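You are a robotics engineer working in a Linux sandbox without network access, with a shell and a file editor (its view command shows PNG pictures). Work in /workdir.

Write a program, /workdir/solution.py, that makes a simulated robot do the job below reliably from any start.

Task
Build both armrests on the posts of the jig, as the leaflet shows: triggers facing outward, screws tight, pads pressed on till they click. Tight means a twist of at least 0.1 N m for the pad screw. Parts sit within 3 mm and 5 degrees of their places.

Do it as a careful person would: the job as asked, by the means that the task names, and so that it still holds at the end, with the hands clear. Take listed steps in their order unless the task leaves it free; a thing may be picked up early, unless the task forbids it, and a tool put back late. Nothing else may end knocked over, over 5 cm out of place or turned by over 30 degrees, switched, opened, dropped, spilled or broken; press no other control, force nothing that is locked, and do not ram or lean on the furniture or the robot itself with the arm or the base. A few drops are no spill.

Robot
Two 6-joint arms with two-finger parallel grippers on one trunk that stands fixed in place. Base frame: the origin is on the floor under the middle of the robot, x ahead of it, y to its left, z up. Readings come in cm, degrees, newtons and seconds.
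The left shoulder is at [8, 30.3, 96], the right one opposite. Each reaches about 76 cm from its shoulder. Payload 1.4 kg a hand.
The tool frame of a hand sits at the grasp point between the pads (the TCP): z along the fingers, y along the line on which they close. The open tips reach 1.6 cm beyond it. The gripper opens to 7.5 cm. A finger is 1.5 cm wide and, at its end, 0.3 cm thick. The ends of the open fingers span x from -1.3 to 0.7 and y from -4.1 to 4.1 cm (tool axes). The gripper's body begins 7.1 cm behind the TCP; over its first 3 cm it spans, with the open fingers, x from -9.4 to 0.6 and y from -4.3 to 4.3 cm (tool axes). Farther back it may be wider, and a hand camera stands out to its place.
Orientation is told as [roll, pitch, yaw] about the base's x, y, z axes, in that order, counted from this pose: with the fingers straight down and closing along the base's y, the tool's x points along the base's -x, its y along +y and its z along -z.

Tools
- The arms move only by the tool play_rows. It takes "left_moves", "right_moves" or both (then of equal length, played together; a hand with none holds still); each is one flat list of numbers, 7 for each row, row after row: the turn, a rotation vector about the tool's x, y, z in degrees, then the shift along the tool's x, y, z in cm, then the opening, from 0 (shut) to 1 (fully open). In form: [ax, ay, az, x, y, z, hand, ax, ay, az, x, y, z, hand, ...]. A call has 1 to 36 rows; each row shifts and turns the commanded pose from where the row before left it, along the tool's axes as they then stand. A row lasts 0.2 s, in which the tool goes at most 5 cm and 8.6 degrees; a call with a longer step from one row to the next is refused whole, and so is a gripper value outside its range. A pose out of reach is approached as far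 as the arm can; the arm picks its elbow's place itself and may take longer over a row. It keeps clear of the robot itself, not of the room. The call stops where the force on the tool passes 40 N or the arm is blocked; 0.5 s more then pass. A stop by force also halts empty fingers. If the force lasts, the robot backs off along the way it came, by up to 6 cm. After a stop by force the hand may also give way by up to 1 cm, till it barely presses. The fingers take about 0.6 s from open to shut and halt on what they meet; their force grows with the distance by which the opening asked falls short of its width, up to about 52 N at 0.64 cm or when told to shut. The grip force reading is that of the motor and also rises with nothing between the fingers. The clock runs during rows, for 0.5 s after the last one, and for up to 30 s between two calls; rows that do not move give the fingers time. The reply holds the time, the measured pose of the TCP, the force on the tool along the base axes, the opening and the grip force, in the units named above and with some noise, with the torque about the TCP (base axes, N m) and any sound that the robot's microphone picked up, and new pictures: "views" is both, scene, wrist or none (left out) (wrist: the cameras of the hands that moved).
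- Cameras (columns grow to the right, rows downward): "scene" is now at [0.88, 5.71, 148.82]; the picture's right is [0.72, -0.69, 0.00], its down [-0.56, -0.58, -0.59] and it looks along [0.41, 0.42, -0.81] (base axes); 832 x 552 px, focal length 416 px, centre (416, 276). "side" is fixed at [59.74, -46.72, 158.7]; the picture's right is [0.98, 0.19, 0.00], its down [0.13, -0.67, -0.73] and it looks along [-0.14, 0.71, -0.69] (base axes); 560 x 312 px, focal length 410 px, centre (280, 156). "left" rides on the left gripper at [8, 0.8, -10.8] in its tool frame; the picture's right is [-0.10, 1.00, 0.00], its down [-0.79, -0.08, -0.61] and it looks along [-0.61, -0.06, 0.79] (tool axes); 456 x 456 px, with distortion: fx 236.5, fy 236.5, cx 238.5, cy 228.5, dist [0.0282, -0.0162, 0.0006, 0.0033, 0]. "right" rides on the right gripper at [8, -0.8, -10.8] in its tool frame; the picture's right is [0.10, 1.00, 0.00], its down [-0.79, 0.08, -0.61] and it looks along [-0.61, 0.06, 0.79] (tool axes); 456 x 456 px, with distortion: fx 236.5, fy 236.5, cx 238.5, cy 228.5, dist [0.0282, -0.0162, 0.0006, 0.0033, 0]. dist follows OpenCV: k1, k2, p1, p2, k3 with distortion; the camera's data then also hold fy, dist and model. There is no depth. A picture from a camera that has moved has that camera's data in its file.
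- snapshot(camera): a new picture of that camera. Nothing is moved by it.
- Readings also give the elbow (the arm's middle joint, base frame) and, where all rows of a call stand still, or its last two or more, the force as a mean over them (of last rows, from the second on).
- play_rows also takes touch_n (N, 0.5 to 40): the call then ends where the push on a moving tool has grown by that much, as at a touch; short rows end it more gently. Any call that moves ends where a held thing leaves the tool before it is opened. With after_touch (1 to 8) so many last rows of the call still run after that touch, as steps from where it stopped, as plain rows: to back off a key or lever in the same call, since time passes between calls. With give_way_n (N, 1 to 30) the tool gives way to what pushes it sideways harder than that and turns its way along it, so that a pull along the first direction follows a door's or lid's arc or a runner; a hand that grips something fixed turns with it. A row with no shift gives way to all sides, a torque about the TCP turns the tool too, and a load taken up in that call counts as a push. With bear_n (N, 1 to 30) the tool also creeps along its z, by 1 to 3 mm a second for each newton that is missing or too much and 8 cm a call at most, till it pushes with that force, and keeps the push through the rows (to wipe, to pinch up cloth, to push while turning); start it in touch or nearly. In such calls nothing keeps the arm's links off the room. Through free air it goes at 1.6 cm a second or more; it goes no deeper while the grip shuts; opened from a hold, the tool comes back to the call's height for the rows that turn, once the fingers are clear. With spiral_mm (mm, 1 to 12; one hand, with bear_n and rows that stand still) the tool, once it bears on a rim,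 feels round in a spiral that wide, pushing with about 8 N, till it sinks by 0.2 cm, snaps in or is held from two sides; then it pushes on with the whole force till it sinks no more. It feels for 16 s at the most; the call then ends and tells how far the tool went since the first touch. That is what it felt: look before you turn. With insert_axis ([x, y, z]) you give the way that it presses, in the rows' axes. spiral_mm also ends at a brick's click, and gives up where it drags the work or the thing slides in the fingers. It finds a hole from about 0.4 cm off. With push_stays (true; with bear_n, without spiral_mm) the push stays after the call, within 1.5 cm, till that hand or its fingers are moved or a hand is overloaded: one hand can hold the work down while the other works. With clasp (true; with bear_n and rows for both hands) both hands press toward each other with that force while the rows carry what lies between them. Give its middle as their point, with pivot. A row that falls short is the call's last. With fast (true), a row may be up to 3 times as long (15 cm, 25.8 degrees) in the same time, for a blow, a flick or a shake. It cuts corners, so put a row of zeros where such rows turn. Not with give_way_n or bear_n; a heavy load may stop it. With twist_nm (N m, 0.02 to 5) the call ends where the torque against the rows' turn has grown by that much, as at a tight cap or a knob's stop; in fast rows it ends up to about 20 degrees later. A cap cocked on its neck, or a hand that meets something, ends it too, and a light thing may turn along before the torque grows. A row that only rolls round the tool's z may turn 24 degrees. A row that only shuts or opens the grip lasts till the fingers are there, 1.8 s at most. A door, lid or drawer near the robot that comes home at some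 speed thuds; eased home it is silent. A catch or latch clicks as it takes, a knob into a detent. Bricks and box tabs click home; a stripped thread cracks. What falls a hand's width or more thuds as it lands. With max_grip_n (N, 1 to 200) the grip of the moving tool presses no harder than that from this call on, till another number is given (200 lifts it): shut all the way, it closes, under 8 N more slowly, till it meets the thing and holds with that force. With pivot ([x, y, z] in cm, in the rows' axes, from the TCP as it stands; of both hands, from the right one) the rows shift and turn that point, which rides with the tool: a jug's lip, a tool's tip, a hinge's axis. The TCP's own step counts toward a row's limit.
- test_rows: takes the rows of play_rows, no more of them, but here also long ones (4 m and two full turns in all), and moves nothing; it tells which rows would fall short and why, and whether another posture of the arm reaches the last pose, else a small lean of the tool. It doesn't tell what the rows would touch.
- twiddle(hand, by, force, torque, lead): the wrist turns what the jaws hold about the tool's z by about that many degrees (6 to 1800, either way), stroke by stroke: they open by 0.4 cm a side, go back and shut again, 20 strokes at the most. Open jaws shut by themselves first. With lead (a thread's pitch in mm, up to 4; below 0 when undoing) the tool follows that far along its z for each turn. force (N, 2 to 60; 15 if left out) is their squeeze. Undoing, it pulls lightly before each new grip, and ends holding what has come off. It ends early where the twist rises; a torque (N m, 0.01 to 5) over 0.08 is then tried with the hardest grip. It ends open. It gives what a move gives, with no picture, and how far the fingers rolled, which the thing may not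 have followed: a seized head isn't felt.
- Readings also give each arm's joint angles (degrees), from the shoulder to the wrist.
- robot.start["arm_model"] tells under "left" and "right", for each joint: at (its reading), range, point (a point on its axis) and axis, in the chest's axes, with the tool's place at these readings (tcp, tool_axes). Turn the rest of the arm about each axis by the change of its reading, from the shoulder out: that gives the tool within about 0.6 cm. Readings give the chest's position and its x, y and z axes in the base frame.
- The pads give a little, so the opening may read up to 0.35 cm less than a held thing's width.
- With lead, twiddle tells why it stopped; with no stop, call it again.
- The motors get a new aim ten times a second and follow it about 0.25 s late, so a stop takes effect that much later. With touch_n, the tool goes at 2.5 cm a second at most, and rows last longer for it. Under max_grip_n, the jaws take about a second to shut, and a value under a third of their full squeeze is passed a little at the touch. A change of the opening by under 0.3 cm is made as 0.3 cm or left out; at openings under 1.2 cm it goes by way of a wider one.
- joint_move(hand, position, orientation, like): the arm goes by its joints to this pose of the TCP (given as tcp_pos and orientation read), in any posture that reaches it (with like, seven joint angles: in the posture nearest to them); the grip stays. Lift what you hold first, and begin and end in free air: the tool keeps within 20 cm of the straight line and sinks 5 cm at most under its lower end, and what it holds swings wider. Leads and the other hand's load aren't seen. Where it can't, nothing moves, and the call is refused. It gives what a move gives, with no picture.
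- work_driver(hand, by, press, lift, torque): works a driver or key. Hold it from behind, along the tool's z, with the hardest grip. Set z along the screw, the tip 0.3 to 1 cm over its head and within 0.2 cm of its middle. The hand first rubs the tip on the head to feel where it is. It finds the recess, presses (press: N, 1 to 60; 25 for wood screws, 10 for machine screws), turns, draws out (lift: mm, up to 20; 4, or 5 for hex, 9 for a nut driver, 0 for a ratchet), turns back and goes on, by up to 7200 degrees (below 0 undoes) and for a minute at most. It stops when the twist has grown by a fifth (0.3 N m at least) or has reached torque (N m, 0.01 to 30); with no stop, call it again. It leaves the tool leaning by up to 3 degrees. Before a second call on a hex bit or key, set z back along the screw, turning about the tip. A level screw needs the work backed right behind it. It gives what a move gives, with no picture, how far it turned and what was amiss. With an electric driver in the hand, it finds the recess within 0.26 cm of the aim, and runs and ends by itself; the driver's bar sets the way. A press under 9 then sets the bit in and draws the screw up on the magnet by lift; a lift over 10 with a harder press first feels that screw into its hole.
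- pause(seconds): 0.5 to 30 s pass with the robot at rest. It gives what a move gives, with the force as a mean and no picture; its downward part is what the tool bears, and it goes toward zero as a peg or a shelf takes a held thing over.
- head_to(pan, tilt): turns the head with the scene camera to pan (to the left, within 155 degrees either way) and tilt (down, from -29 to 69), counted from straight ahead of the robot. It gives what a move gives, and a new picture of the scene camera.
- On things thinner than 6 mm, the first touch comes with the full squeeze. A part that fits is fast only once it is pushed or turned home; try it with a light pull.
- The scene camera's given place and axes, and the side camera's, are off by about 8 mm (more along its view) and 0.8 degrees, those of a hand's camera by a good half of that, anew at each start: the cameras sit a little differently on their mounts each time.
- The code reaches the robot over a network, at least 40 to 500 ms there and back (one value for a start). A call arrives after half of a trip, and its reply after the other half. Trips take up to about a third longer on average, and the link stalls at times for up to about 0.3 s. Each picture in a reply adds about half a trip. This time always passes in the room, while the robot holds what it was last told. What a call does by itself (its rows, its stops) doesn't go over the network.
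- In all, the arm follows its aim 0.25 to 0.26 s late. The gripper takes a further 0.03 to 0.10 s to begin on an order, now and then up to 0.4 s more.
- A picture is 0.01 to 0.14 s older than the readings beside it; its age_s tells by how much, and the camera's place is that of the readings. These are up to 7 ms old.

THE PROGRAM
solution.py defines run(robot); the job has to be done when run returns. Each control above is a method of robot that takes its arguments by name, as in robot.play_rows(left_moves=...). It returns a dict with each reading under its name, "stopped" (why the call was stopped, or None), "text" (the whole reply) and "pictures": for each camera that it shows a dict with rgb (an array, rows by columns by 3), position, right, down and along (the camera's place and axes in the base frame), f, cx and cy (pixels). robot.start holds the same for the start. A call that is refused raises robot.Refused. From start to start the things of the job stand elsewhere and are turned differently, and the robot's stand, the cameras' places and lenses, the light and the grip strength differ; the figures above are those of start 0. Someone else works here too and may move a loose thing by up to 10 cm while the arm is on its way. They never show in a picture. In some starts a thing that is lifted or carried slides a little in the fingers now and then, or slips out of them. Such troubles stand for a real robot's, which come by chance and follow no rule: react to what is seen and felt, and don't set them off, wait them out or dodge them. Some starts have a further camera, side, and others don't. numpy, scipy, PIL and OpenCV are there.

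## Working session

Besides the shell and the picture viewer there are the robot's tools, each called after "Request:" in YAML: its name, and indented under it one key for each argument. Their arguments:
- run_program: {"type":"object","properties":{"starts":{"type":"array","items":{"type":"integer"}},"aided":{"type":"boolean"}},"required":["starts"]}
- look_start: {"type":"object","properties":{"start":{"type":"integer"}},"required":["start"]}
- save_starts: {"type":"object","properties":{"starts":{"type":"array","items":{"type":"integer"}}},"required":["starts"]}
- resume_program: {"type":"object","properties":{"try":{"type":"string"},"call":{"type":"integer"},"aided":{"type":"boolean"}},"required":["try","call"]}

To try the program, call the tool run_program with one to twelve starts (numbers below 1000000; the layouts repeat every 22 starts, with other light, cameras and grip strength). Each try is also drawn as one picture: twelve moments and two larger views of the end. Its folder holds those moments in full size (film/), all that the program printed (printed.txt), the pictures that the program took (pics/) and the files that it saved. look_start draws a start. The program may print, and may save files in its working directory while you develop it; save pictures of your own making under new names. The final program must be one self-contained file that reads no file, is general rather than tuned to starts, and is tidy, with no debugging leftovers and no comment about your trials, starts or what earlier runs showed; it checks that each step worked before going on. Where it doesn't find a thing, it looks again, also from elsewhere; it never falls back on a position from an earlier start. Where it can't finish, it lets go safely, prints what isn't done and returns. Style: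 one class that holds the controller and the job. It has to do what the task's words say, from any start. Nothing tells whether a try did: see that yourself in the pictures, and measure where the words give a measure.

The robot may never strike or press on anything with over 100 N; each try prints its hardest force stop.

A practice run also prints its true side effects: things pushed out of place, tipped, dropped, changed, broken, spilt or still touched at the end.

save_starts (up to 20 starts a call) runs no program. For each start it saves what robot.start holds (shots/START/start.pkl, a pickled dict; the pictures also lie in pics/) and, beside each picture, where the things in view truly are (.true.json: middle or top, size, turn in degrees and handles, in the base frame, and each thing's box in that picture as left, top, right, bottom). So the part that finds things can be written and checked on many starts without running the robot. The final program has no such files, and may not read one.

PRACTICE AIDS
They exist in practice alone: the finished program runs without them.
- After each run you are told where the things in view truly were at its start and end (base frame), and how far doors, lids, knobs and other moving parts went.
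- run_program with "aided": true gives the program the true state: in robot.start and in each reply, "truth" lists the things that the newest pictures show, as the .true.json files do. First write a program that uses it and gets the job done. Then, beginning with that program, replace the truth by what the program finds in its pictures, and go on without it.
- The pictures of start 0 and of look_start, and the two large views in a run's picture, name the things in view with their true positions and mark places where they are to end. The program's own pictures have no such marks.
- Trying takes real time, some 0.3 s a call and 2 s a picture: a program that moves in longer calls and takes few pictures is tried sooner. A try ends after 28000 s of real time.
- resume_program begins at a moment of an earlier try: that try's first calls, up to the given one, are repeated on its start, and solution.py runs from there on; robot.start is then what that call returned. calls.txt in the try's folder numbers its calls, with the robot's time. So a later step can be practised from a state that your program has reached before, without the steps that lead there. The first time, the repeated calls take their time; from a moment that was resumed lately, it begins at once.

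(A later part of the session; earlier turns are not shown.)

View /workdir/v/a.png

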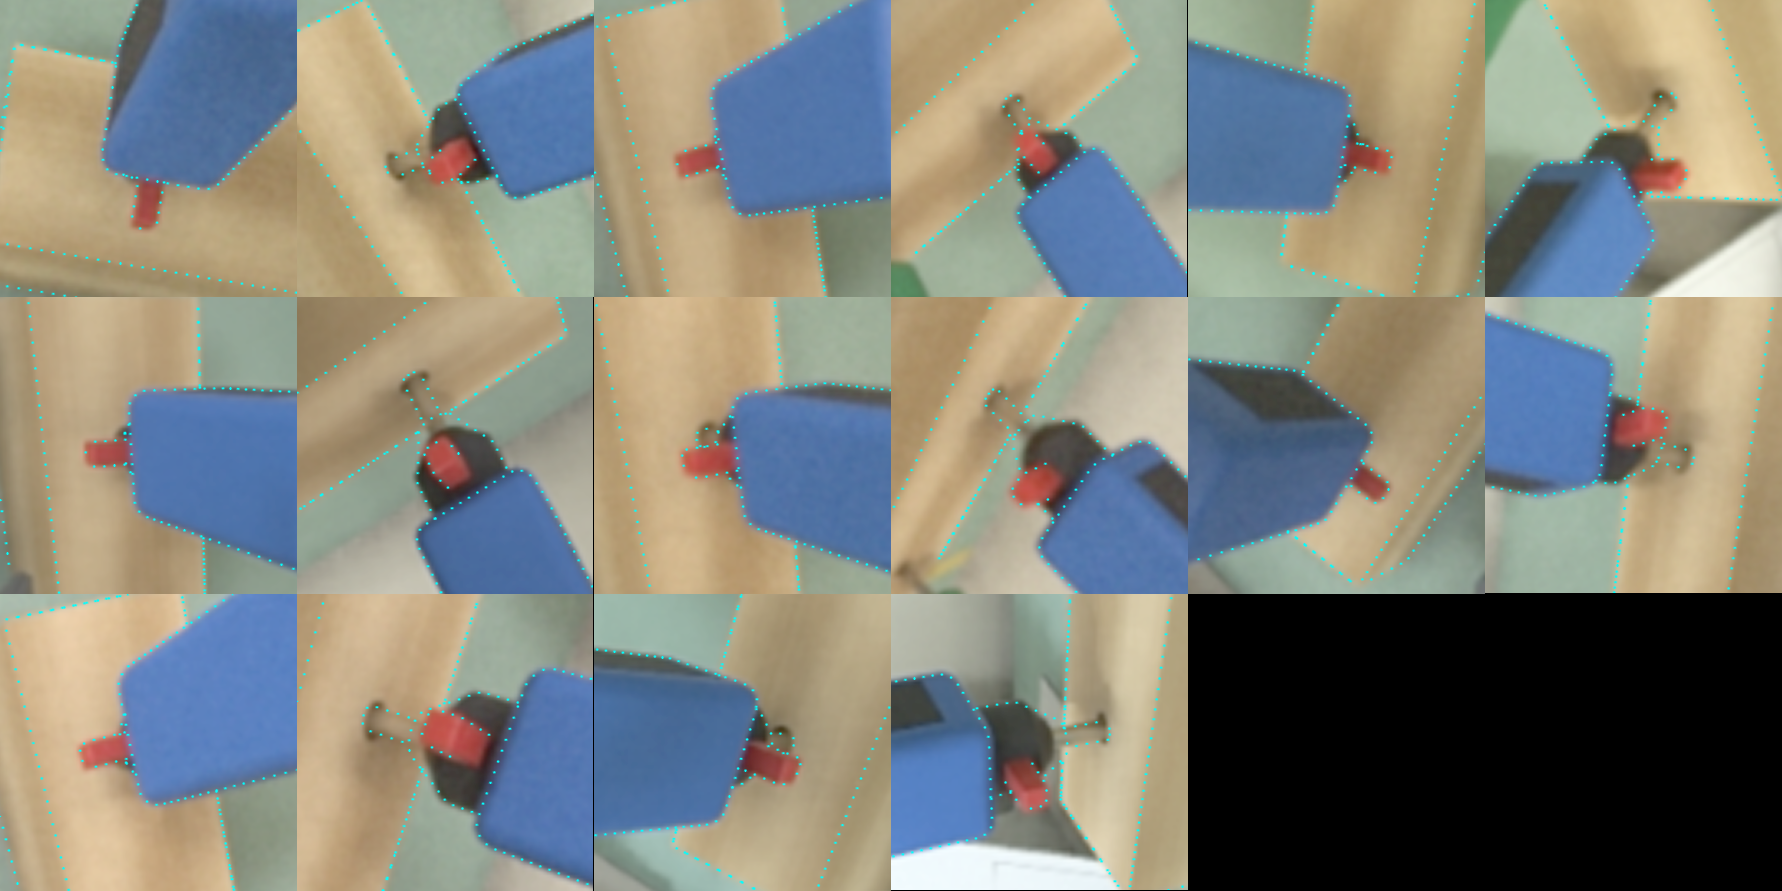

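```bash
cd /workdir; python - <<'E'
p='src/b2_models.py';s=open(p).read()
a=s.index("    'driver': [");b=s.index("    'block': [],")
s=s[:a]+"""    'driver': [piece(prism(-2.03, 2.03, -2.05, 2.05, 11.4, 22, 0.58, 0.56)), piece(rod(0, 0, 8.6, 9.72, 0.82, 1.41), disc(0, 0, 11.4, 1.41)),
               piece(rod(0, 0, 0.7, 8.6, 0.31), disc(0, 0, 0, 0.08)), piece(prism(-2.92, -0.5, -0.37, 0.37, 9.93, 10.77))],
    'holder': slab(-3.24, 3.7, -13.71, 5.22, 0, 7.04) + [piece(disc(0, 0, 7.04, 0.37)), piece(rod(0, -8.5, 7.5, 19.6, 1.5), outline=False)],
"""+s[b:]
a=s.index("    'column': [");b=s.index("    'trigger': ")
s=s[:a]+"    'column': column_pieces(),\n"+s[b:]
s=s.replace("def finger_pieces():",'''def column_pieces():
    walls = [(-1.89, 1.89, 1.22, 4.79, 6, 8.4), (1.13, 1.89, 0.74, 1.3, 6, 8.4), (-1.89, -1.13, -0.1, 1.3, 6, 8.4), (-1.89, 1.89, -0.1, 1.3, 6, 6.8)]
    return ([piece(prism(-1.5, 1.5, -2.39, 2.39, 0, 6, 0.2)), piece(prism(-1.89, 1.89, -4.79, 4.79, 6, 8.4), solid=False),
             piece(prism(-1.13, 1.13, -1.22, 1.22, 8.4, 8.4)), piece(disc(0, 3.6, 8.4, 0.31)), piece(disc(0, -3.6, 8.4, 0.31))]
            + [piece(prism(*wall) * [1, side, 1], outline=False) for wall in walls for side in (1, -1)])


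def finger_pieces():''')
s=s.replace("def piece(*corners, outline=True):","def piece(*corners, outline=True, solid=True):").replace("    solid = np.linalg.svd","    solid = solid and np.linalg.svd")
open(p,'w').write(s)
E
cat > t28.py <<'E'
from t18 import *
G,info=groups('column')
def sample(v,T,pts):
    uv=project(v,apply(T,pts));return cv2.remap(v.rgb.astype(np.float32).mean(2),uv[None].astype(np.float32),None,cv2.INTER_LINEAR)[0]
for (S,o),(n,t,r) in zip(G,info):
    v,b=S[0];T=world(b);out=[]
    for sx in (1,-1):
        wall=sample(v,T,[[sx*x,y,8.4] for x in (1.35,1.5,1.65) for y in (-.5,-.25,0,.25,.5)]);top=sample(v,T,[[sx*x,y,8.4] for x in (1.35,1.5,1.65) for y in (-2,-1.6,1.6,2)])
        out.append(np.abs(wall-np.median(top)).mean())
    print(n,np.round(out,1),r[:,1].round(2),end=' | ')
E
python t28.py
```

```text
0 [19.   1.2] [0.97 0.95] | 0 [61.6  3.3] [0.92 0.85] | 1 [23.   1.5] [0.96 0.93] | 1 [28.9  1.2] [0.98 0.85] | 10 [25.9  1.2] [0.83 0.96] | 10 [31.1  1.1] [0.88 0.93] | 11 [23.   2.3] [0.92 0.92] | 11 [37.5  0.9] [0.86 0.88] | 12 [61.6  1.6] [0.87 0.87] | 12 [19.2  1.5] [0.97 0.9 ] | 2 [22.8  1.2] [0.85 0.96] | 2 [18.1  1.3] [0.88 0.89] | 4 [21.8  1.4] [0.89 0.92] | 4 [23.1  1.2] [0.9  0.83] | 5 [24.   1.6] [0.91 0.92] | 5 [46.7  1.2] [0.88 0.9 ] | 6 [20.8  1.6] [0.87 0.9 ] | 6 [26.   0.8] [0.9  0.91] | 7 [20.   1.7] [0.91 0.88] | 7 [17.1  3.1] [0.9  0.91] | 8 [13.5  1.8] [0.84 0.88] | 8 [12.5  1.9] [0.92 0.89] | 13 [19.4  2.1] [0.95 0.87] | 13 [41.3  0.6] [0.83 0.94] | 14 [15.1  1.7] [0.95 0.94] | 14 [29.5  0.6] [0.74 0.9 ] | 15 [19.8  1.7] [0.97 0.93] | 15 [19.5  1.5] [0.98 0.93] | 16 [33.2  2.1] [0.88 0.93] | 16 [24.6  1. ] [0.91 0.77] | 18 [17.   1.5] [0.86 0.9 ] | 18 [30.3  1.5] [0.93 0.92] | 19 [36.6  0.9] [0.88 0.98] | 19 [27.9  1.4] [0.89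 0.9 ] | 20 [33.5  1.3] [0.98 0.91] | 20 [25.   1.9] [0.96 0.83] | 21 [13.7  1.7] [0.96 0.94] | 21 [19.4  0.8] [0.74 0.93] | 
```

```bash
cd /workdir; cat > t29.py <<'E'
from t18 import *
def chroma(rgb):
    L=np.log(rgb.astype(np.float32)+8);c=np.stack([L[...,0]-L[...,1],L[...,2]-L[...,1],L[...,1]],-1)
    m=(c[...,0]<-.1)&(c[...,1]<-.03)&(c[...,1]>c[...,0]-.1)&(c[...,2]>4)
    mat=np.median(c[m],0);return c-mat,mat,m
ST={};MAT=[]
for kind in ('column','pad','trigger','plate','spring','screw'):
    for n,R,t,V in closeups(kind,[0,1,2,5,6,8,11,13,16,19,20]):
        v=V[0];c,mat,m=chroma(v.rgb);MAT.append(mat)
        ST.setdefault('mat',[]).append(c[m][::300])
        if kind=='screw':
            uv=project(v,np.array([t['centre']]));x,y=uv[0].astype(int);w=c[y-10:y+10,x-10:x+10].reshape(-1,3);ST.setdefault(kind,[]).append(w[w[:,0]>.15]) if t['centre'][2]<74.45 else 0;continue
        b=body(kind,truth_pose(t));mask=np.zeros(v.rgb.shape[:2],np.uint8)
        for p in MODELS[kind]: cv2.fillConvexPoly(mask,cv2.convexHull(project(v,apply(b.pose,p.points)).round().astype(np.int32)),1)
        mask=cv2.erode(mask,np.ones((5,5)));w=c[mask>0];ST.setdefault(kind,[]).append(w[::max(1,len(w)//300)])
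for n in (0,1,5,6,11,16):
    R=calibrated(n);i=[m[0] for m in R.M if m[1]=='jig'][0];v=R.view(i,'left');c,mat,m=chroma(v.rgb)
    uv=project(v,apply(R.jig.pose,[[x,y,1.5] for x in (-5,-3.5,3.5,5) for y in np.r_[-10:-4:.3,4:10:.3]])).astype(int);ST.setdefault('wood',[]).append(c[uv[:,1].clip(0,455),uv[:,0].clip(0,455)])
print(np.percentile(MAT,[0,50,100],axis=0).T)
for k,w in ST.items(): print(k.ljust(8),*np.percentile(np.vstack(w),[3,15,50,85,97],axis=0).T)
E
python t29.py
```

```text
[[-0.25 -0.17 -0.14]
 [-0.19 -0.15 -0.05]
 [ 4.69  4.99  5.32]]
mat      [-0.02 -0.01  0.    0.01  0.03] [-0.06 -0.03 -0.    0.02  0.03] [-0.54 -0.22 -0.    0.11  0.21]
column   [0.05 0.14 0.16 0.18 0.2 ] [0.02 0.09 0.14 0.16 0.18] [-1.77 -1.09 -0.74 -0.59 -0.37]
pad      [0.07 0.15 0.16 0.18 0.19] [0.05 0.1  0.13 0.15 0.17] [-1.33 -1.14 -0.98 -0.8  -0.68]
trigger  [0.57 0.67 0.76 0.83 0.88] [-0.72 -0.59 -0.45 -0.28 -0.1 ] [-1.34 -0.7  -0.31 -0.2  -0.14]
plate    [0.04 0.19 0.22 0.25 0.26] [-0.2  -0.16 -0.1  -0.03  0.04] [-0.5  -0.27 -0.06  0.18  0.49]
spring   [-0.01  0.03  0.12  0.16  0.2 ] [-0.07 -0.01  0.04  0.08  0.12] [-1.34 -1.1  -0.36 -0.06  0.15]
screw    [0.15 0.17 0.21 0.23 0.26] [-0.28 -0.22 -0.15 -0.05  0.04] [-0.71 -0.51 -0.23  0.09  0.37]
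wood     [0.19 0.3  0.36 0.39 0.42] [-0.28 -0.25 -0.22 -0.11  0.01] [-0.51 -0.31 -0.07  0.04  0.09]
```

```bash
cd /workdir; python - <<'E'
p='src/b3_vision.py';s=open(p).read()
s=s.replace("def make_view(picture, camera, robot_parts):",'''def against_mat(rgb):
    """Logarithms of red by green, blue by green and green, counted from the colour of the mat."""
    red, green, blue = np.moveaxis(np.log(rgb + 8), 2, 0)
    colour = np.dstack([red - green, blue - green, green])
    some = colour[::4, ::4].reshape(-1, 3)
    some = some[(abs(some - [-0.21, -0.12, 5]) < [0.14, 0.17, 0.9]).all(1)]
    if len(some) < 50:
        return colour - np.float32([-0.17, -0.15, 5])
    return colour - np.median(some[abs(some[:, 0] - np.percentile(some[:, 0], 35)) < 0.03], axis=0)


def make_view(picture, camera, robot_parts):''')
s=s.replace("tint=tint, camera=camera, robot_parts=robot_parts,\n","tint=tint, colour=against_mat(rgb),\n                  camera=camera, robot_parts=robot_parts,\n")
open(p,'w').write(s)
p='src/b1_shapes.py';s=open(p).read()
a=s.index("    'plate': [(-2");b=s.index("    'screw': [(-0.5")
s=s[:a]+"    'plate': [(-2, 2, -7, 7, 0, 0.2), (-2, -1.75, -7, 7, 0, 1.1), (1.75, 2, -7, 7, 0, 1.1)],\n"+s[b:]
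a=s.index("    'driver': [(-2.1");b=s.index("    'block': [(-1")
s=s[:a]+"""    'driver': [(-2.1, 2.1, -2.1, 2.1, 11.4, 22), (-3, 1.4, -1.4, 1.4, 8.6, 11.4), (-0.3, 0.3, -0.3, 0.3, 0, 8.6)],
    'holder': [(-3.3, 3.7, -13.7, 5.2, 0, 7.1), (-1.7, 1.7, -10.2, -6.8, 7.1, 19.8)],
"""+s[b:]
s=s.replace("SCREW_LYING = shift(z=0.53) @ rot(Y, 78)","""SCREW_LYING = shift(z=0.48) @ rot(Y, 78)

# The ways in which a part can lie on the table, the usual one first, and the turn after which it looks the same.
RESTS = {
    'column': [(np.eye(4), 180)],
    'trigger': [(np.eye(4), 180)],
    'spring': [(np.eye(4), 1)],
    'plate': [(np.eye(4), 180)],
    'screw': [(shift(x=0.4) @ SCREW_LYING, 360), (shift(z=0.44) @ rot(Y, 180), 1)],
    'pad': [(np.eye(4), 180)],
}""")
open(p,'w').write(s)
E
cat > src/b4_detect.py <<'E'


# ---------------------------------------------------------------- finding loose parts

# Colour against the mat, its spread, and the cell size (cm) at which a part is searched for.
LOOKS = {
    'pad': ([0.16, 0.13, -1.15], [0.05, 0.06, 0.4], 0.5),
    'column': ([0.16, 0.13, -0.95], [0.05, 0.06, 0.5], 0.4),
    'plate': ([0.21, -0.1, 0.05], [0.045, 0.08, 0.55], 0.3),
    'trigger': ([0.72, -0.43, -0.5], [0.17, 0.22, 0.6], 0.2),
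    'screw': ([0.21, -0.14, -0.2], [0.06, 0.07, 0.7], 0.1),
    'spring': ([0.15, 0.06, -0.3], [0.05, 0.06, 0.9], 0.1),
}


def likeness(colour, kind):
    """How much of each colour is that of a part; small parts are seen blended with the mat."""
    mean, spread = np.float32(LOOKS[kind][:2])
    share = np.clip(colour[..., :1] / mean[0], 0, 1) if kind in SHINY else np.float32([1])
    return share[..., 0] / (1 + (((colour - share * mean) / spread) ** 2).sum(-1) ** 2 / 25)


def silhouettes(view, items, margin):
    mask = np.zeros(view.rgb.shape[:2], np.uint8)
    for item in items:
        local = inv(world(view.camera)) @ world(item)
        for part in MODELS[item.kind]:
            corners = apply(local, part.points)
            if corners[:, 2].min() > 1:
                cv2.fillConvexPoly(mask, cv2.convexHull(pixels(view, corners).round().astype(np.int32)), 1)
    return cv2.dilate(mask, np.ones((2 * margin + 1,) * 2))


def stencil(kind, pose, eye, height, cell, half):
    """Weights that favour a part's silhouette, as the eye sees it on a level plane, and those of a band round it."""
    mask = np.zeros((2 * half + 1,) * 2, np.uint8)
    for part in MODELS[kind]:
        rays = apply(pose, part.points) - eye
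        corners = (eye + rays * (height - eye[2]) / np.minimum(rays[:, 2:], -1) - pose[:3, 3])[:, :2] / cell + half
        cv2.fillConvexPoly(mask, cv2.convexHull((16 * corners).round().astype(np.int32)), 1, shift=4)
    band = cv2.dilate(mask, cv2.getStructuringElement(cv2.MORPH_ELLIPSE, (9, 9))) - cv2.dilate(mask, np.ones((3, 3)))
    return np.float32(mask / mask.sum()), np.float32(band / max(band.sum(), 1))


def detect(view, kind, known, centre, reach, count, rests=1):
    """The likeliest poses of a kind of part on the table near a place, as (score, pose), best first."""
    cell, eye = LOOKS[kind][2], world(view.camera)[:3, 3]
    corners = np.vstack([part.points for part in MODELS[kind]])
    size = np.ptp(corners, axis=0)
    height = TABLE + (0.4 if kind == 'screw' else size[2] / 2)
    half = int(0.75 * size.max() / cell) + 6
    steps = np.arange(-int(reach / cell) - 2 * half, int(reach / cell) + 2 * half + 1) * cell
    spots = np.dstack([*np.meshgrid(centre[0] + steps, centre[1] + steps), np.full((len(steps),) * 2, height)])
    uv = project(view, spots.reshape(-1, 3)).reshape(len(steps), -1, 2).astype(np.float32)
    covered = silhouettes(view, known + view.robot_parts, 2) > 0
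    alike = likeness(view.colour, kind)
    busy = np.maximum(alike, 0.5 * np.clip(view.colour[..., 0] / 0.15, 0, 1))
    alike, busy = (cv2.remap(np.float32(np.where(covered, 0.15, layer)), uv, None, cv2.INTER_LINEAR, borderValue=0.15)
                   for layer in (alike, busy))
    width = np.sqrt(size.min() * size.max()) / cell
    blobs = cv2.GaussianBlur(alike, (0, 0), 0.3 * width) - cv2.GaussianBlur(busy, (0, 0), 0.9 * width)
    blobs[norm(spots[..., :2] - centre[:2]) > reach] = 0
    found = []
    for _ in range(count):
        row, column = np.unravel_index(blobs.argmax(), blobs.shape)
        if blobs[row, column] < 0.06:
            break
        slack = half * 2 // 3
        window = np.s_[row - half - slack:row + half + slack + 1, column - half - slack:column + half + slack + 1]
        options = []
        for rest, period in RESTS[kind][:rests]:
            for yaw in np.arange(0, period, 6 if size.max() > 10 else 12):
                foot = flat(*spots[row, column, :2], yaw)
                inside, band = stencil(kind, foot @ rest, eye, height, cell, half)
                scores = cv2.matchTemplate(alike[window], inside, cv2.TM_CCORR) - cv2.matchTemplate(busy[window], band, cv2.TM_CCORR)
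                _, score, _, place = cv2.minMaxLoc(scores)
                options.append((score, shift(*(np.array(place) - slack) * cell) @ foot @ rest))
        found.append(max(options, key=lambda option: option[0]))
        for done in (spots[row, column], found[-1][1][:3, 3]):
            blobs[norm(spots[..., :2] - done[:2]) < 0.45 * size.max() + 0.3] = 0
    return sorted(found, key=lambda option: -option[0])
E
cat > t30.py <<'E'
from t18 import *
import time
def head(R,i,T0):
    v=R.view(i,'scene');v.camera.pose=T0@v.camera.pose;v.camera.sigma=[.8,.8,.8,.8,.8,.8];r=fit([(v,R.jig)],[R.jig],(6,4,3,2,2),4);accept(v.camera);v.camera.sigma=None;return v,r[0,1]
OUT=pickle.load(open('jigviews.pkl','rb'))
if __name__=='__main__':
  RES={}
  for n in RUNS:
    R=calibrated(n);J=R.jig.pose;T0=J@inv(OUT[n]['J']);t0=time.time()
    v,sh=head(R,R.M[2][0],T0);TR=[t for t in R.L[R.M[2][0]][2]['truth'] if KIND.get(t['name']) in LOOKS]
    known=[R.jig,body('holder',J@shift(14.25,-15.8)),body('driver',J@shift(14.25,-15.8,.6))];line=f'{n} {sh:.2f}'
    for kind in LOOKS:
        F=detect(v,kind,known,apply(J,[-5,0,0]),50,8 if kind in SHINY else 5);T=[t for t in TR if KIND[t['name']]==kind];line+=f' | {kind[:3]}{len(T)}'
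        for sc,P in F:
            d=min([norm(P[:2,3]-t['centre'][:2]) for t in T]+[99]);good=d<2
            if good or sc>.15: line+=f' {sc*100:.0f}'+(f'({d:.1f})' if good and d>.9 else '' if good else 'x')
            if good: known.append(body(kind,P))
    print(line,round(time.time()-t0,1))
E
python t30.py
```

```text
0 0.97 | pad2 68 42x 37x 37x 26x | col2 64 61 57 42x 33x | pla2 62 62 57 56 37x | tri2 72 71 68 67 | scr3 45 44 31x 24x 24x | spr2 61 48 41x 38x 38x 36x 36x 26x 2.5
1 0.96 | pad2 73 69 66 43x 25x | col2 68 66 61 43x 41x | pla2 78 78 66 66 36x | tri2 74 73 62 62 | scr4 48 48 38 28(1.0) 24 20x | spr2 59 51 32x 29x 28x 26x 23x 21x 2.3
10 0.97 | pad2 76 63 45x 31x 29x | col2 63 62 58 51x 43x | pla2 80 79 72 72 39x | tri2 80 80 62 62 | scr4 31 31 23x 21 19 19x | spr2 59 54 39x 39x 37x 31x 23x 22x 2.3
11 0.97 | pad2 72 71 43x 33x 28x | col2 64 63 54 52 43x | pla2 76 75 65 65 30x | tri2 69 69 65 65 | scr4 49 42 42 36 20x 15x | spr2 61 46 36x 36x 35x 33x 20x 20x 2.3
12 0.98 | pad2 74 69 46x 31x 30x | col2 59 56 55 54 42x | pla2 79 78 58 58 33x | tri2 66 65 62 61 | scr3 37 22 20 19x 15x | spr2 52 52 50 39x 33x 31x 20x 18x 2.2
2 0.97 | pad2 73 64 45x 45x 31x | col2 59 58 50 43x 42x | pla2 75 75 71 71 35x | tri2 66 66 64 64 | scr4 43 28 23 23 22 16x | spr2 58 40 29x 27x 25x 25x 20x 20x 2.4
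4 0.97 | pad2 78 72 46x 43x 38x | col2 65 64 64 63 44x | pla2 76 76 64 63 41x | tri2 74 73 71 70 | scr3 46 42 37 19x 16x 16x | spr2 62 59 35x 34x 34x 30x 21x 20x 2.4
5 0.99 | pad2 74 69 45x 31x 30x | col2 63 63 60 45x 44x | pla2 78 77 71 70 33x | tri2 71 71 66 65 | scr4 40 40 36 26 17x 15x | spr2 54 42 36x 36x 35x 33x 26x 25x 2.5
6 0.99 | pad2 73 72 64x 62x 29x | col2 60x 56x 54 48 43x | pla2 72 71 54 34x 29x | tri2 73 73 67 67 | scr4 32 31x 30(1.0) 25(1.0) 25(1.0) 21x 19 | spr2 62 62 33x 33x 31x 25x 25x 20x 2.4
7 0.98 | pad2 72 62 43x 36x 31x | col2 64 62 60 59 43x | pla2 75 75 59 59 32x | tri2 68 68 62 62 | scr3 45x 38(0.9) 30(1.0) 18x 17x | spr2 45 35x 34x 34x 31x 27x 23x 19x 2.4
8 0.98 | pad2 74 70 42x 41x 31x | col2 65 61 58 44x 42x | pla2 77 77 56 56 26x | tri2 69 68 65 64 | scr4 43 39 38 37 32(0.9) | spr2 56 54 33x 29x 25x 24x 20x 20x 2.4
13 0.98 | pad2 71 68 39x 38x 24x | col2 67 66 58 57 43x | pla2 75 75 71 71 28x | tri2 62 62 60 60 | scr3 39 39 34 15x 15x | spr2 50 46 35x 34x 32x 31x 31x 31x 2.5
14 0.98 | pad2 71 70 45x 38x 34x | col2 60 58 47 41x 41x | pla2 74 73 63 63 30x | tri2 63 62 62 61 | scr3 35 35 35 34 32 32 20x 20x | spr2 57 53 33x 31x 31x 26x 21x 20x 2.3
15 0.96 | pad2 76 69 44x 34x 30x | col2 64 62 59 44x 42x | pla2 74 73 61 60 29x | tri2 70 69 69 68 | scr4 38 35(1.1) 20 17x 15x | spr2 62 53 33x 32x 29x 25x 22x 20x 2.3
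16 0.98 | pad2 65 62 45x 40x 32x | col2 63 61 58 57 41x | pla2 77 76 64 31x | tri2 66 65 63 63 | scr4 40 39(0.9) 36 30(0.9) 21x 20x 17x 16x | spr2 62 52 33x 33x 31x 28x 21x 21x 2.3
18 0.98 | pad2 63 62 46x 43x 24x | col2 48x 47 46 44x 35(1.5) | pla2 81 81 67 66 28x | tri2 65 65 62 62 | scr2 32 26x 26 25x 17x | spr2 56 45 44x 41x 37x 33x 32x 29x 2.2
19 0.98 | pad2 75 73 71 47x 28x | col2 59 56 55 48x 42x | pla2 72 72 66 66 | tri2 72 72 71 70 | scr4 45 31 26 26 25 19x 16x 16x | spr2 39 35x 35x 34x 33x 30x 29 25x 2.2
20 0.99 | pad2 73 70 47x 34x 32x | col2 63 62 57 56 48x | pla2 79 78 63 62 21x | tri2 68 68 64 64 | scr4 41(0.9) 37 34 26 25x 16x | spr2 59 57 33x 29x 25x 22x 21x 19x 2.3
21 0.98 | pad2 73 67 45x 31x 23x | col2 58 58 46x 46x 41x | pla2 65 65 58 32x 21x | tri2 66 66 62 62 | scr4 45 39 32(1.2) 25 22x 22x 21x 18x | spr2 57 44 35x 32x 24x 23x 23x 21x 2.3
```

```bash
cd /workdir; python - <<'E'
p='src/a_geo.py';s=open(p).read()
s=s.replace("from scipy.spatial import ConvexHull","from scipy.optimize import least_squares\nfrom scipy.spatial import ConvexHull")
open(p,'w').write(s)
p='src/b4_detect.py';s=open(p).read()
s=s.replace("busy = np.maximum(alike, 0.5 * np.clip(","busy = np.maximum(alike, (0.9 if kind in SHINY else 0.5) * np.clip(")
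s=s.replace("""        found.append(max(options, key=lambda option: option[0]))
        for done in (spots[row, column], found[-1][1][:3, 3]):
            blobs[norm(spots[..., :2] - done[:2]) < 0.45 * size.max() + 0.3] = 0
    return sorted(found, key=lambda option: -option[0])
""","""        found.append(max(options, key=lambda option: option[0]))
        blobs[norm(spots - spots[row, column]) < 0.6 * size.min() + 0.3] = 0
        blobs[(abs(apply(inv(found[-1][1]), spots)[..., :2]) < size[:2] / 2 + 0.2 * size.max() + 0.4).all(-1)
              & (norm(spots[..., :2] - found[-1][1][:2, 3]) < size.max())] = 0
    found.sort(key=lambda option: -option[0])
    return [(score, pose) for k, (score, pose) in enumerate(found)
            if all(norm(pose[:2, 3] - better[:2, 3]) > 0.8 * size.min() + 0.3 for _, better in found[:k])]


def loosened(kind, pose, sigma, pivot=None, parent=None):
    """A body that a fit may shift and turn about a pivot."""
    pivot = pose if pivot is None else pivot
    return body(kind, inv(pivot) @ pose, body('block', pivot, parent, sigma))


def resting(kind, pose, spread=0.6, turn=6):
    """A body that may slide and turn on the table."""
    return loosened(kind, pose, [spread, spread, 0.04, 0.15, 0.15, turn], shift(*pose[:3, 3]))


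def brightness(view, pose, points):
    uv = project(view, apply(pose, points)).astype(np.float32)
    return cv2.remap(view.colour[..., 2], uv[None], None, cv2.INTER_LINEAR, borderMode=cv2.BORDER_REPLICATE)[0]


def turned_right(view, kind, pose):
    \"\"\"Of a pose and its half turn, the one in which a column's slot or a trigger's cup lies where the picture has it.\"\"\"
    def evidence(option):
        if kind == 'column':
            slot, wall = ([[x, y, 8.4] for x in (1.35, 1.5, 1.65) for y in ys] for ys in (np.linspace(-0.5, 0.5, 5), (-2, -1.6, 1.6, 2)))
        else:
            slot, wall = disc(-1.35, 0, 1.45, 0.35), disc(-1.35, 0, 1.45, 0.9)
        return abs(brightness(view, option, slot) - np.median(brightness(view, option, wall))).mean()

    return max(pose, pose @ rot(Z, 180), key=evidence) if kind in ('column', 'trigger') else pose


def recognise(view, kind, pose, known):
    \"\"\"Fit a part's outline from a rough pose; returns the pose, and the share of the outline that lies on edges.\"\"\"
    part = resting(kind, turned_right(view, kind, pose), turn=20 if kind == 'screw' else 6)
    seen, share = fit([(view, part)], known + [part], (5, 4, 3, 2, 2), 3)[0]
    return turned_right(view, kind, world(part)), share * (seen > 10)
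""")
open(p,'w').write(s)
E
cat > t31.py <<'E'
from t30 import *
for kind in LOOKS:
    line=kind;t0=time.time()
    for n,R,t,V in closeups(kind):
        J=R.jig.pose;known=[R.jig,body('holder',J@shift(14.25,-15.8)),body('driver',J@shift(14.25,-15.8,.6))]
        if kind in SHINY: known+=[body(KIND[x['name']],truth_pose(x)) for x in R.L[R.M[2][0]][2]['truth'] if KIND.get(x['name']) in ('pad','plate','column','trigger')]
        v=V[0];F=detect(v,kind,known,np.array(t['centre']),12,4);hit=0
        for sc,P in F:
            P,sh=recognise(v,kind,P,known);c=apply(P,[0,0,-.5]) if kind=='screw' else P[:3,3]
            others=[x for x in R.L[R.M[2][0]][2]['truth'] if KIND.get(x['name'])==kind and norm(c[:2]-x['centre'][:2])<1]
            d=norm(c[:2]-t['centre'][:2]);dy=(yaw_of(P)-t['yaw']+90)%(180 if kind in('pad','plate') else 360)-90
            if d<1: hit=1;line+=f' {sc*100:.0f}/{sh*100:.0f}'+(f'(d{d:.1f})' if d>.3 else '')+(f'(y{dy:.0f})' if abs(dy)>2 and kind not in SHINY else '')
            elif sc>.25 and not others: line+=f' [x{n}:{sc*100:.0f}/{sh*100:.0f}]'
        if not hit: line+=f' MISS{n}'
    print(line,round(time.time()-t0))
E
python t31.py
```

```text
  File "<stdin>", line 10
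    ""","""        found.append(max(options, key=lambda option: option[0]))
        ^^^^^^^^^^^^^^^^^^^^^^^^^^^^^^^^^^^^^^^^^^^^^^^^^^^^^^^^^^^^^^^^^^^
SyntaxError: invalid syntax. Perhaps you forgot a comma?
Traceback (most recent call last):
  File "/workdir/t31.py", line 9, in <module>
    P,sh=recognise(v,kind,P,known);c=apply(P,[0,0,-.5]) if kind=='screw' else P[:3,3]
         ^^^^^^^^^
NameError: name 'recognise' is not defined
```

```bash
cd /workdir; sed -i 's/^from scipy.spatial import ConvexHull/from scipy.optimize import least_squares\nfrom scipy.spatial import ConvexHull/' src/a_geo.py
python - <<'E'
p='src/b4_detect.py';s=open(p).read()
s=s.replace("busy = np.maximum(alike, 0.5 * np.clip(","busy = np.maximum(alike, (0.9 if kind in SHINY else 0.5) * np.clip(")
s=s[:s.index("        for done in (spots")]
open(p,'w').write(s)
E
cat >> src/b4_detect.py <<'E'
        blobs[norm(spots - spots[row, column]) < 0.6 * size.min() + 0.3] = 0
        blobs[(abs(apply(inv(found[-1][1]), spots)[..., :2]) < size[:2] / 2 + 0.2 * size.max() + 0.4).all(-1)
              & (norm(spots[..., :2] - found[-1][1][:2, 3]) < size.max())] = 0
    found.sort(key=lambda option: -option[0])
    return [(score, pose) for k, (score, pose) in enumerate(found)
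            if all(norm(pose[:2, 3] - better[:2, 3]) > 0.8 * size.min() + 0.3 for _, better in found[:k])]


def loosened(kind, pose, sigma, pivot=None, parent=None):
    """A body that a fit may shift and turn about a pivot."""
    pivot = pose if pivot is None else pivot
    return body(kind, inv(pivot) @ pose, body('block', pivot, parent, sigma))


def resting(kind, pose, spread=0.6, turn=6):
    """A body that may slide and turn on the table."""
    return loosened(kind, pose, [spread, spread, 0.04, 0.15, 0.15, turn], shift(*pose[:3, 3]))


def brightness(view, pose, points):
    uv = project(view, apply(pose, points)).astype(np.float32)
    return cv2.remap(view.colour[..., 2], uv[None], None, cv2.INTER_LINEAR, borderMode=cv2.BORDER_REPLICATE)[0]


def turned_right(view, kind, pose):
    """Of a pose and its half turn, the one in which a column's slot or a trigger's cup lies where the picture has it."""
    def evidence(option):
        if kind == 'column':
            gap, wall = ([[x, y, 8.4] for x in (1.35, 1.5, 1.65) for y in ys] for ys in (np.linspace(-0.5, 0.5, 5), (-2, -1.6, 1.6, 2)))
        else:
            gap, wall = disc(-1.35, 0, 1.45, 0.35), disc(-1.35, 0, 1.45, 0.9)
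        return abs(brightness(view, option, gap) - np.median(brightness(view, option, wall))).mean()

    return max(pose, pose @ rot(Z, 180), key=evidence) if kind in ('column', 'trigger') else pose


def recognise(view, kind, pose, known):
    """Fit a part's outline from a rough pose; returns the pose, and the share of the outline that lies on edges."""
    part = resting(kind, turned_right(view, kind, pose), turn=20 if kind == 'screw' else 6)
    seen, share = fit([(view, part)], known + [part], (5, 4, 3, 2, 2), 3)[0]
    return turned_right(view, kind, world(part)), share * (seen > 10)
E
python t31.py
```

```text
pad 75/98(d0.5) 75/100(d0.5) 79/100(d0.3) 75/98 77/100(d0.3) 73/100 79/100 75/100 80/100 73/99 76/100(d0.3) 72/96 79/100 71/98(d0.4) 78/100 79/100 78/100(d0.4) 76/68(d0.3) 81/100(d0.4) 68/87 78/100(d0.4) 70/61(d0.4) 79/100 80/100 81/100 72/97(d0.4) 78/100(d0.3) 74/99 80/100(d0.4) 67/98 79/100 64/99 78/100(d0.4) 78/100(d0.4) 71/100(d0.4) 75/100 77/100 74/97 4
column 77/97 59/91 75/96 [x1:28/23] 74/54(d0.8) [x1:66/55] 68/81(d0.3) 61/82(d0.4) 72/52(d0.5) 32/21(d0.3)(y167) [x12:66/37] 58/86 71/97 66/86 [x2:38/40] 61/88 70/88 66/65(d0.6) [x4:45/37] 74/90 65/88 73/83 69/91 76/92 73/48(d0.9) [x8:54/21] MISS8 72/91 73/95 46/82 77/95 66/77 53/96 77/71(d0.5) 67/48(y-5) [x16:30/53] 70/94(d0.4) 62/46(d0.5) 76/58 [x18:28/18] 61/91(d0.5) 70/91 [x19:51/18] 77/99 72/96 [x20:31/38] 79/96 59/75 4
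plate 78/97 78/100 73/95 79/98 78/100 77/99 76/86 78/97 84/100(d0.3) 78/99 77/94 79/94 74/93 75/100 78/100 81/95 66/99 72/96 76/99 79/92 77/99 80/100 67/100 79/94 77/99 80/69(d0.3) 76/98 74/99 63/99 75/98 68/98 84/100 78/100 78/100 74/96 81/93 76/100 64/97 5
trigger 76/93 77/95(d0.4) 84/87 78/98 84/94 76/82 79/94 78/95 75/83 71/76 70/97 73/80 82/100 84/90 83/89 77/96 81/99 76/88 70/89 76/98 72/98 84/98 77/91 71/100 72/88 69/87 75/99 84/100 73/95 69/95 81/94 84/89 82/96 76/99 82/98 78/93 74/95 72/95 3
screw 53/100 47/68 [x0:61/76] 61/43(d0.4) 63/59(d0.4) 57/100 74/100 65/88 70/73(d0.3) 68/85 68/76(d0.4) 60/100 51/100 69/88 70/52(d0.3) MISS11 57/47(d0.4) 70/100 66/90 [x12:64/48] [x12:56/71] 53/42(d0.7) 65/91 [x12:28/86] 67/59 53/68(d0.5) 62/84 49/67 74/100 65/90 63/65(d0.5) 63/84 66/80 59/84 66/100 64/100 67/80 72/48 55/86 56/100 58/90 54/46(d0.4) 59/83(d0.3) MISS7 68/52 53/46(d0.6) 59/50(d0.6) 63/47(d0.5) 51/94 69/70 73/94 MISS13 60/79 61/72 65/95 MISS14 69/48(d0.4) 48/46 MISS15 63/60(d0.4) 62/90 56/45(d0.4) 62/88 54/67(d0.3) 60/72 63/68 [x16:27/39] 57/58(d0.4) 48/52(d0.7) 62/88 58/76 69/86 56/52(d0.4) 59/89 [x20:26/31] 60/100 52/47 64/100(d0.3) 68/89 64/84 60/48(d0.4) 13
spring 38/100 63/95 75/89 50/73 61/95 47/83 66/89 59/100 77/93 [x12:29/42] 56/82 74/95 [x2:32/13] [x2:30/9] 54/83 55/88 55/95 53/85 50/100 66/100 51/100 58/78 67/77 70/77 68/85 64/89 49/78 46/100 51/94(d0.3) 63/75 51/94 55/94 53/100 73/89 45/100 [x19:47/13] [x19:33/17] MISS19 70/78 61/100 57/90 4
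```

```bash
cd /workdir; cat > t32.py <<'E'
from t30 import *
ims=[];lab=[]
for kind,half,sc,lim in (('column',88,1.25,.78),('screw',22,5,.7)):
    for n,R,t,V in closeups(kind):
        J=R.jig.pose;known=[R.jig,body('holder',J@shift(14.25,-15.8)),body('driver',J@shift(14.25,-15.8,.6))]
        if kind in SHINY: known+=[body(KIND[x['name']],truth_pose(x)) for x in R.L[R.M[2][0]][2]['truth'] if KIND.get(x['name']) in ('pad','plate','column','trigger')]
        v=V[0];F=[f for f in detect(v,kind,known,np.array(t['centre']),12,4) if norm(f[1][:2,3]-t['centre'][:2])<(3 if kind=='column' else 1.3)]
        if not F: continue
        P,sh=recognise(v,kind,F[0][1],known)
        if sh<lim:
            ims.append(np.vstack([overlay(v,[body(kind,p)],box=around(v,t['centre'],half),sc=sc,gam=.7) for p in (F[0][1],P)]));lab.append(f'{n} {sh:.2f}')
print(len(ims));tile(ims[:24],8,labels=lab)
E
python t32.py
```

```text
33
```

View /workdir/v/a.png

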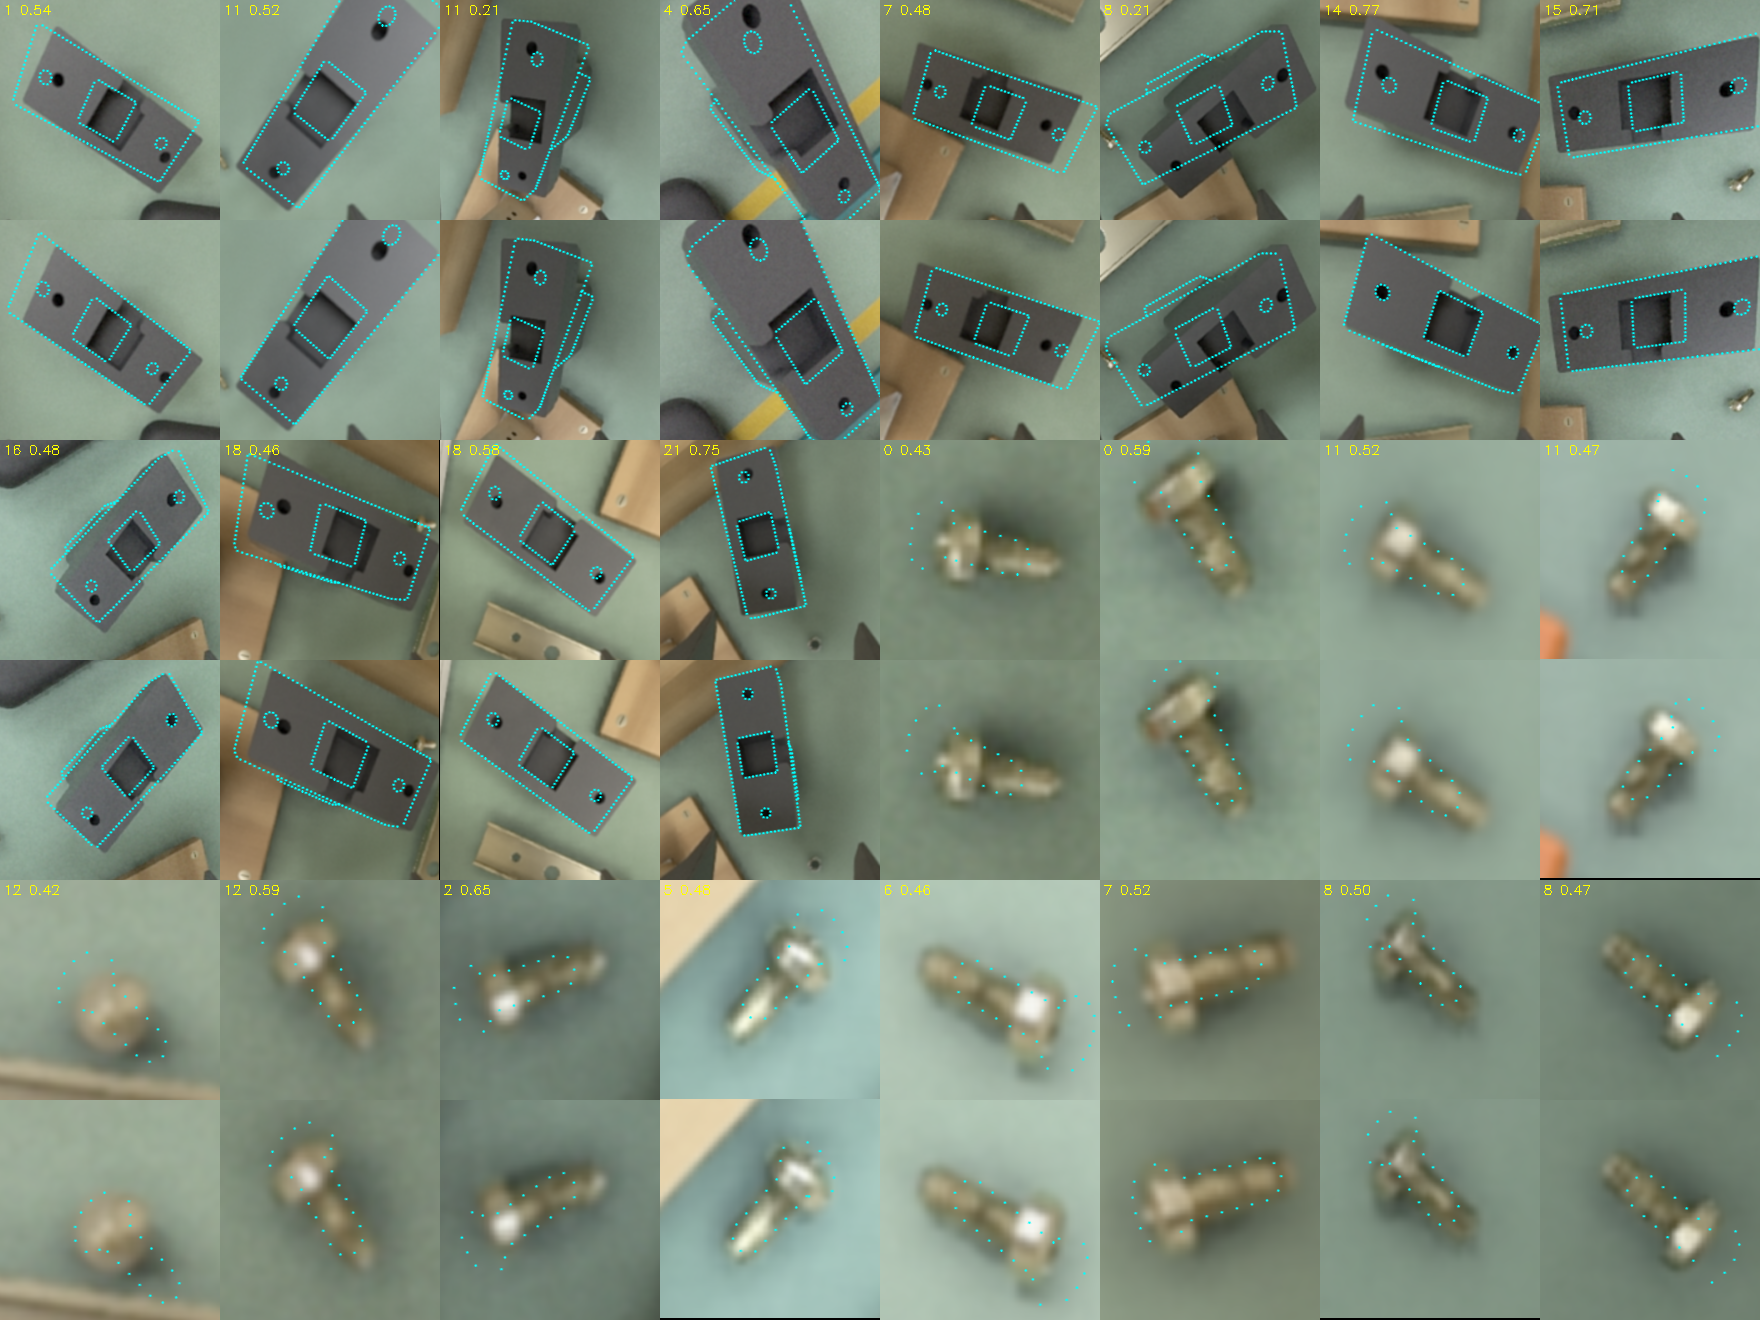

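```bash
cd /workdir; python - <<'E'
p='src/b4_detect.py';s=open(p).read()
s=s.replace("def stencil(kind, pose, eye, height, cell, half):","def stencil(kind, pose, eye, middle, cell, half):")
s=s.replace("corners = (eye + rays * (height - eye[2]) / np.minimum(rays[:, 2:], -1) - pose[:3, 3])[:, :2] / cell + half","corners = (eye + rays * (middle[2] - eye[2]) / np.minimum(rays[:, 2:], -1) - middle)[:, :2] / cell + half")
a=s.index("    found = []\n");b=s.index("        blobs[norm(spots - spots[row")
s=s[:a]+'''
    def match(at, rest, yaw, slack):
        window = tuple(slice(k - half - slack, k + half + slack + 1) for k in at)
        inside, band = stencil(kind, flat(*spots[at][:2], yaw) @ rest, eye, spots[at], cell, half)
        scores = cv2.matchTemplate(alike[window], inside, cv2.TM_CCORR) - cv2.matchTemplate(busy[window], band, cv2.TM_CCORR)
        _, score, _, place = cv2.minMaxLoc(scores)
        return score, (at[0] + place[1] - slack, at[1] + place[0] - slack), rest, yaw

    found = []
    for _ in range(count):
        seed = np.unravel_index(blobs.argmax(), blobs.shape)
        if blobs[seed] < 0.06:
            break
        best = max((match(seed, rest, yaw, half // 2) for rest, period in RESTS[kind][:rests] for yaw in range(0, period, 12)), key=first)
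        for turn in (6, 3, 2):
            best = max((match(best[1], best[2], best[3] + k * turn, half // 6) for k in (-2, -1, 0, 1, 2)), key=first)
        found.append((best[0], flat(*spots[best[1]][:2], best[3]) @ best[2]))
'''+s[b:]
s=s.replace("spots - spots[row, column]","spots - spots[seed]").replace("found.sort(key=lambda option: -option[0])","found.sort(key=first, reverse=True)")
s=s.replace("known + [part], (5, 4, 3, 2, 2), 3)[0]","known + [part], (3, 3, 2, 2) if kind in SHINY else (6, 5, 4, 3, 2, 2), 3)[0]")
open(p,'w').write(s)
p='src/a_geo.py';s=open(p).read()
s=s.replace("def unit(v):","def first(entry):\n    return entry[0]\n\n\ndef unit(v):")
open(p,'w').write(s)
E
sed -i 's/F=detect(v,kind,known,np.array(t\[.centre.\]),12,4)/F=detect(v,kind,known,np.array(t["centre"]),12,4,2)/; s/for kind in LOOKS:/for kind in ("column","screw","spring"):/' t31.py; python t31.py; python t30.py
```

```text
column 80/97 61/91 77/96 77/98 [x1:68/50] [x1:46/44] 70/82(d0.3) 66/88(d0.4) [x10:27/19] 75/92 34/86 [x12:66/31] 61/86 74/97 70/86 [x2:37/49] 61/88 74/88 67/90 [x4:45/55] 76/90 66/88 76/83 69/91 75/92 74/90 59/21(d0.9)(y-15) 74/90 76/95 48/82 77/95 68/77 53/96 78/97 71/88 [x16:32/57] 68/94(d0.4) 67/88 78/93 62/91(d0.5) 70/91 [x19:55/25] 79/99 74/96 [x20:29/45] 78/96 61/75 5
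screw 56/100 62/90 [x0:61/76] 65/95 56/100 74/100 65/88 70/80(d0.3) 69/85 71/76(d0.4) 62/100 54/94 70/88 [x10:26/50] 71/90 MISS11 58/95 69/100 67/90 79/50 [x12:66/83] 68/91 [x12:29/86] 66/90 63/84 73/100 65/90 64/100 62/84 67/80 59/88 67/100 64/100 67/80 72/95 55/80 58/94 60/85 56/70 60/83(d0.3) MISS7 70/91 59/85 63/100 52/88 70/90 73/94 MISS13 61/79 62/74 65/95 25/69(d0.8) 70/89 47/96 MISS15 64/93 67/100 57/86 64/88 62/71 63/82 [x16:26/36] 57/95 48/86(d0.4) 64/88 59/76 67/81 57/86 60/95 60/100 65/100(d0.3) 68/84 64/100 59/90 [x21:26/36] 12
spring 39/100 64/100 76/95 52/73 62/95 49/78 67/95 61/94 78/93 [x12:29/42] 56/86 75/95 [x2:33/9] [x2:33/11] 55/83 56/88 56/89 55/80 51/100 66/100 51/100 59/89 69/82 71/86 68/90 64/89 50/78 47/100 51/94(d0.3) 64/75 52/100 55/94 54/100 75/79 46/100 [x19:47/16] [x19:34/25] [x19:28/0] MISS19 72/78 63/100 58/85 4
0 0.97 | pad2 67 42x 38x 37x 26x | col2 64 58 42x 33x 33x | pla2 62 57 38x | tri2 76 68 | scr3 44 40 30x 17x | spr2 61 49 41x 38x 36x 36x 25x 2.9
1 0.96 | pad2 73 67 46x 44x 26x | col2 70 61 44x 42x | pla2 80 66 36x 18x | tri2 73 65 | scr4 44 35 21 20 | spr2 59 51 32x 29x 25x 17x 2.8
10 0.97 | pad2 76 63 45x 31x 29x | col2 64 59 52x 44x 43x | pla2 79 72 39x | tri2 80 63 | scr4 30 29 20(0.9) 19 18x | spr2 59 54 39x 38x 32x 3.0
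11 0.97 | pad2 71 71 43x 33x 28x | col2 65 64x 55 43x | pla2 77 65 37x 30x | tri2 69 67 | scr4 46 38 30 | spr2 61 46 35x 34x 30x 16x 15x 2.6
12 0.98 | pad2 74 69 47x 32x 30x | col2 59 58 43x | pla2 78 56 31x 26x | tri2 67 64 | scr3 35 21 18 | spr2 52 50 39x 33x 32x 2.9
2 0.97 | pad2 75 64 46x 31x 27x | col2 61 52 43x 42x | pla2 75 68 35x | tri2 66 65 | scr4 40 23 21 20 | spr2 58 40 30x 27x 16x 2.7
4 0.97 | pad2 76 72 47x 43x 38x | col2 66 65 46x 45x | pla2 77 64 41x | tri2 76 71 | scr3 44 41 35 | spr2 62 59 36x 35x 25x 15x 2.9
5 0.99 | pad2 73 70 46x 31x 30x | col2 64 61 46x 45x | pla2 78 71 48x 33x | tri2 71 67 | scr4 39 36 31 25 | spr2 54 43 40x 35x 33x 18x 2.8
6 0.99 | pad2 74 72 66x 29x | col2 62x 56 49 | pla2 72 55 34x 29x | tri2 74 67 | scr4 30 29 23 22x 18 16x | spr2 63 62 34x 33x 22x 15x 2.8
7 0.98 | pad2 72 62 44x 36x 31x | col2 67 61 44x 41x | pla2 75 59 32x | tri2 68 62 | scr3 42x 35 28 | spr2 45 33x 31x 27x 25x 15x 2.8
8 0.98 | pad2 77 70 43x 42x 32x | col2 67 61 45x 41x | pla2 78 57 26x | tri2 68 65 | scr4 40 37 35 29 | spr2 57 54 33x 29x 24x 2.7
13 0.98 | pad2 72 68 39x 39x 25x | col2 68 59 44x 41x | pla2 77 71 28x | tri2 63 61 | scr3 35 29 | spr2 50 46 32x 32x 31x 30x 26x 2.7
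14 0.98 | pad2 71 71 46x 39x 32x | col2 60 48 42x 42x | pla2 74 63 30x | tri2 64 64 | scr3 32 31 30 | spr2 58 54 33x 31x 21x 2.8
15 0.96 | pad2 76 70 44x 34x 31x | col2 67 61 45x 43x | pla2 73 62 29x | tri2 70 69 | scr4 35 34 19 | spr2 63 54 33x 32x 25x 15x 2.7
16 0.98 | pad2 65 61 45x 41x 32x | col2 65 58 42x | pla2 77 65 31x | tri2 67 65 | scr4 37 37 34 28 | spr2 62 52 33x 33x 27x 26x 3.0
18 0.98 | pad2 62 45x 43x 24x 24x | col2 50x 48 46x 36(1.5) | pla2 81 66 28x | tri2 65 62 | scr2 30 23 20x | spr2 57 45 44x 38x 33x 32x 32x 25x 2.6
19 0.98 | pad2 76 71 47x 35x 28x | col2 61 57 48x 42x | pla2 72 66 | tri2 75 71 | scr4 43 28 23 23 17x | spr2 40 35x 34x 33x 29x 28x 2.9
20 0.99 | pad2 74 70 47x 35x 33x | col2 64 58 48x 47x | pla2 79 63 21x | tri2 68 64 | scr4 39 35 34 25 22x | spr2 59 57 33x 29x 16x 2.9
21 0.98 | pad2 74 67 45x 31x 23x | col2 59 47x 41(1.1) 32x | pla2 66 58 32x 21x | tri2 68 65 | scr4 43 36 30 24 | spr2 57 44 35x 32x 24x 19x 3.1
```

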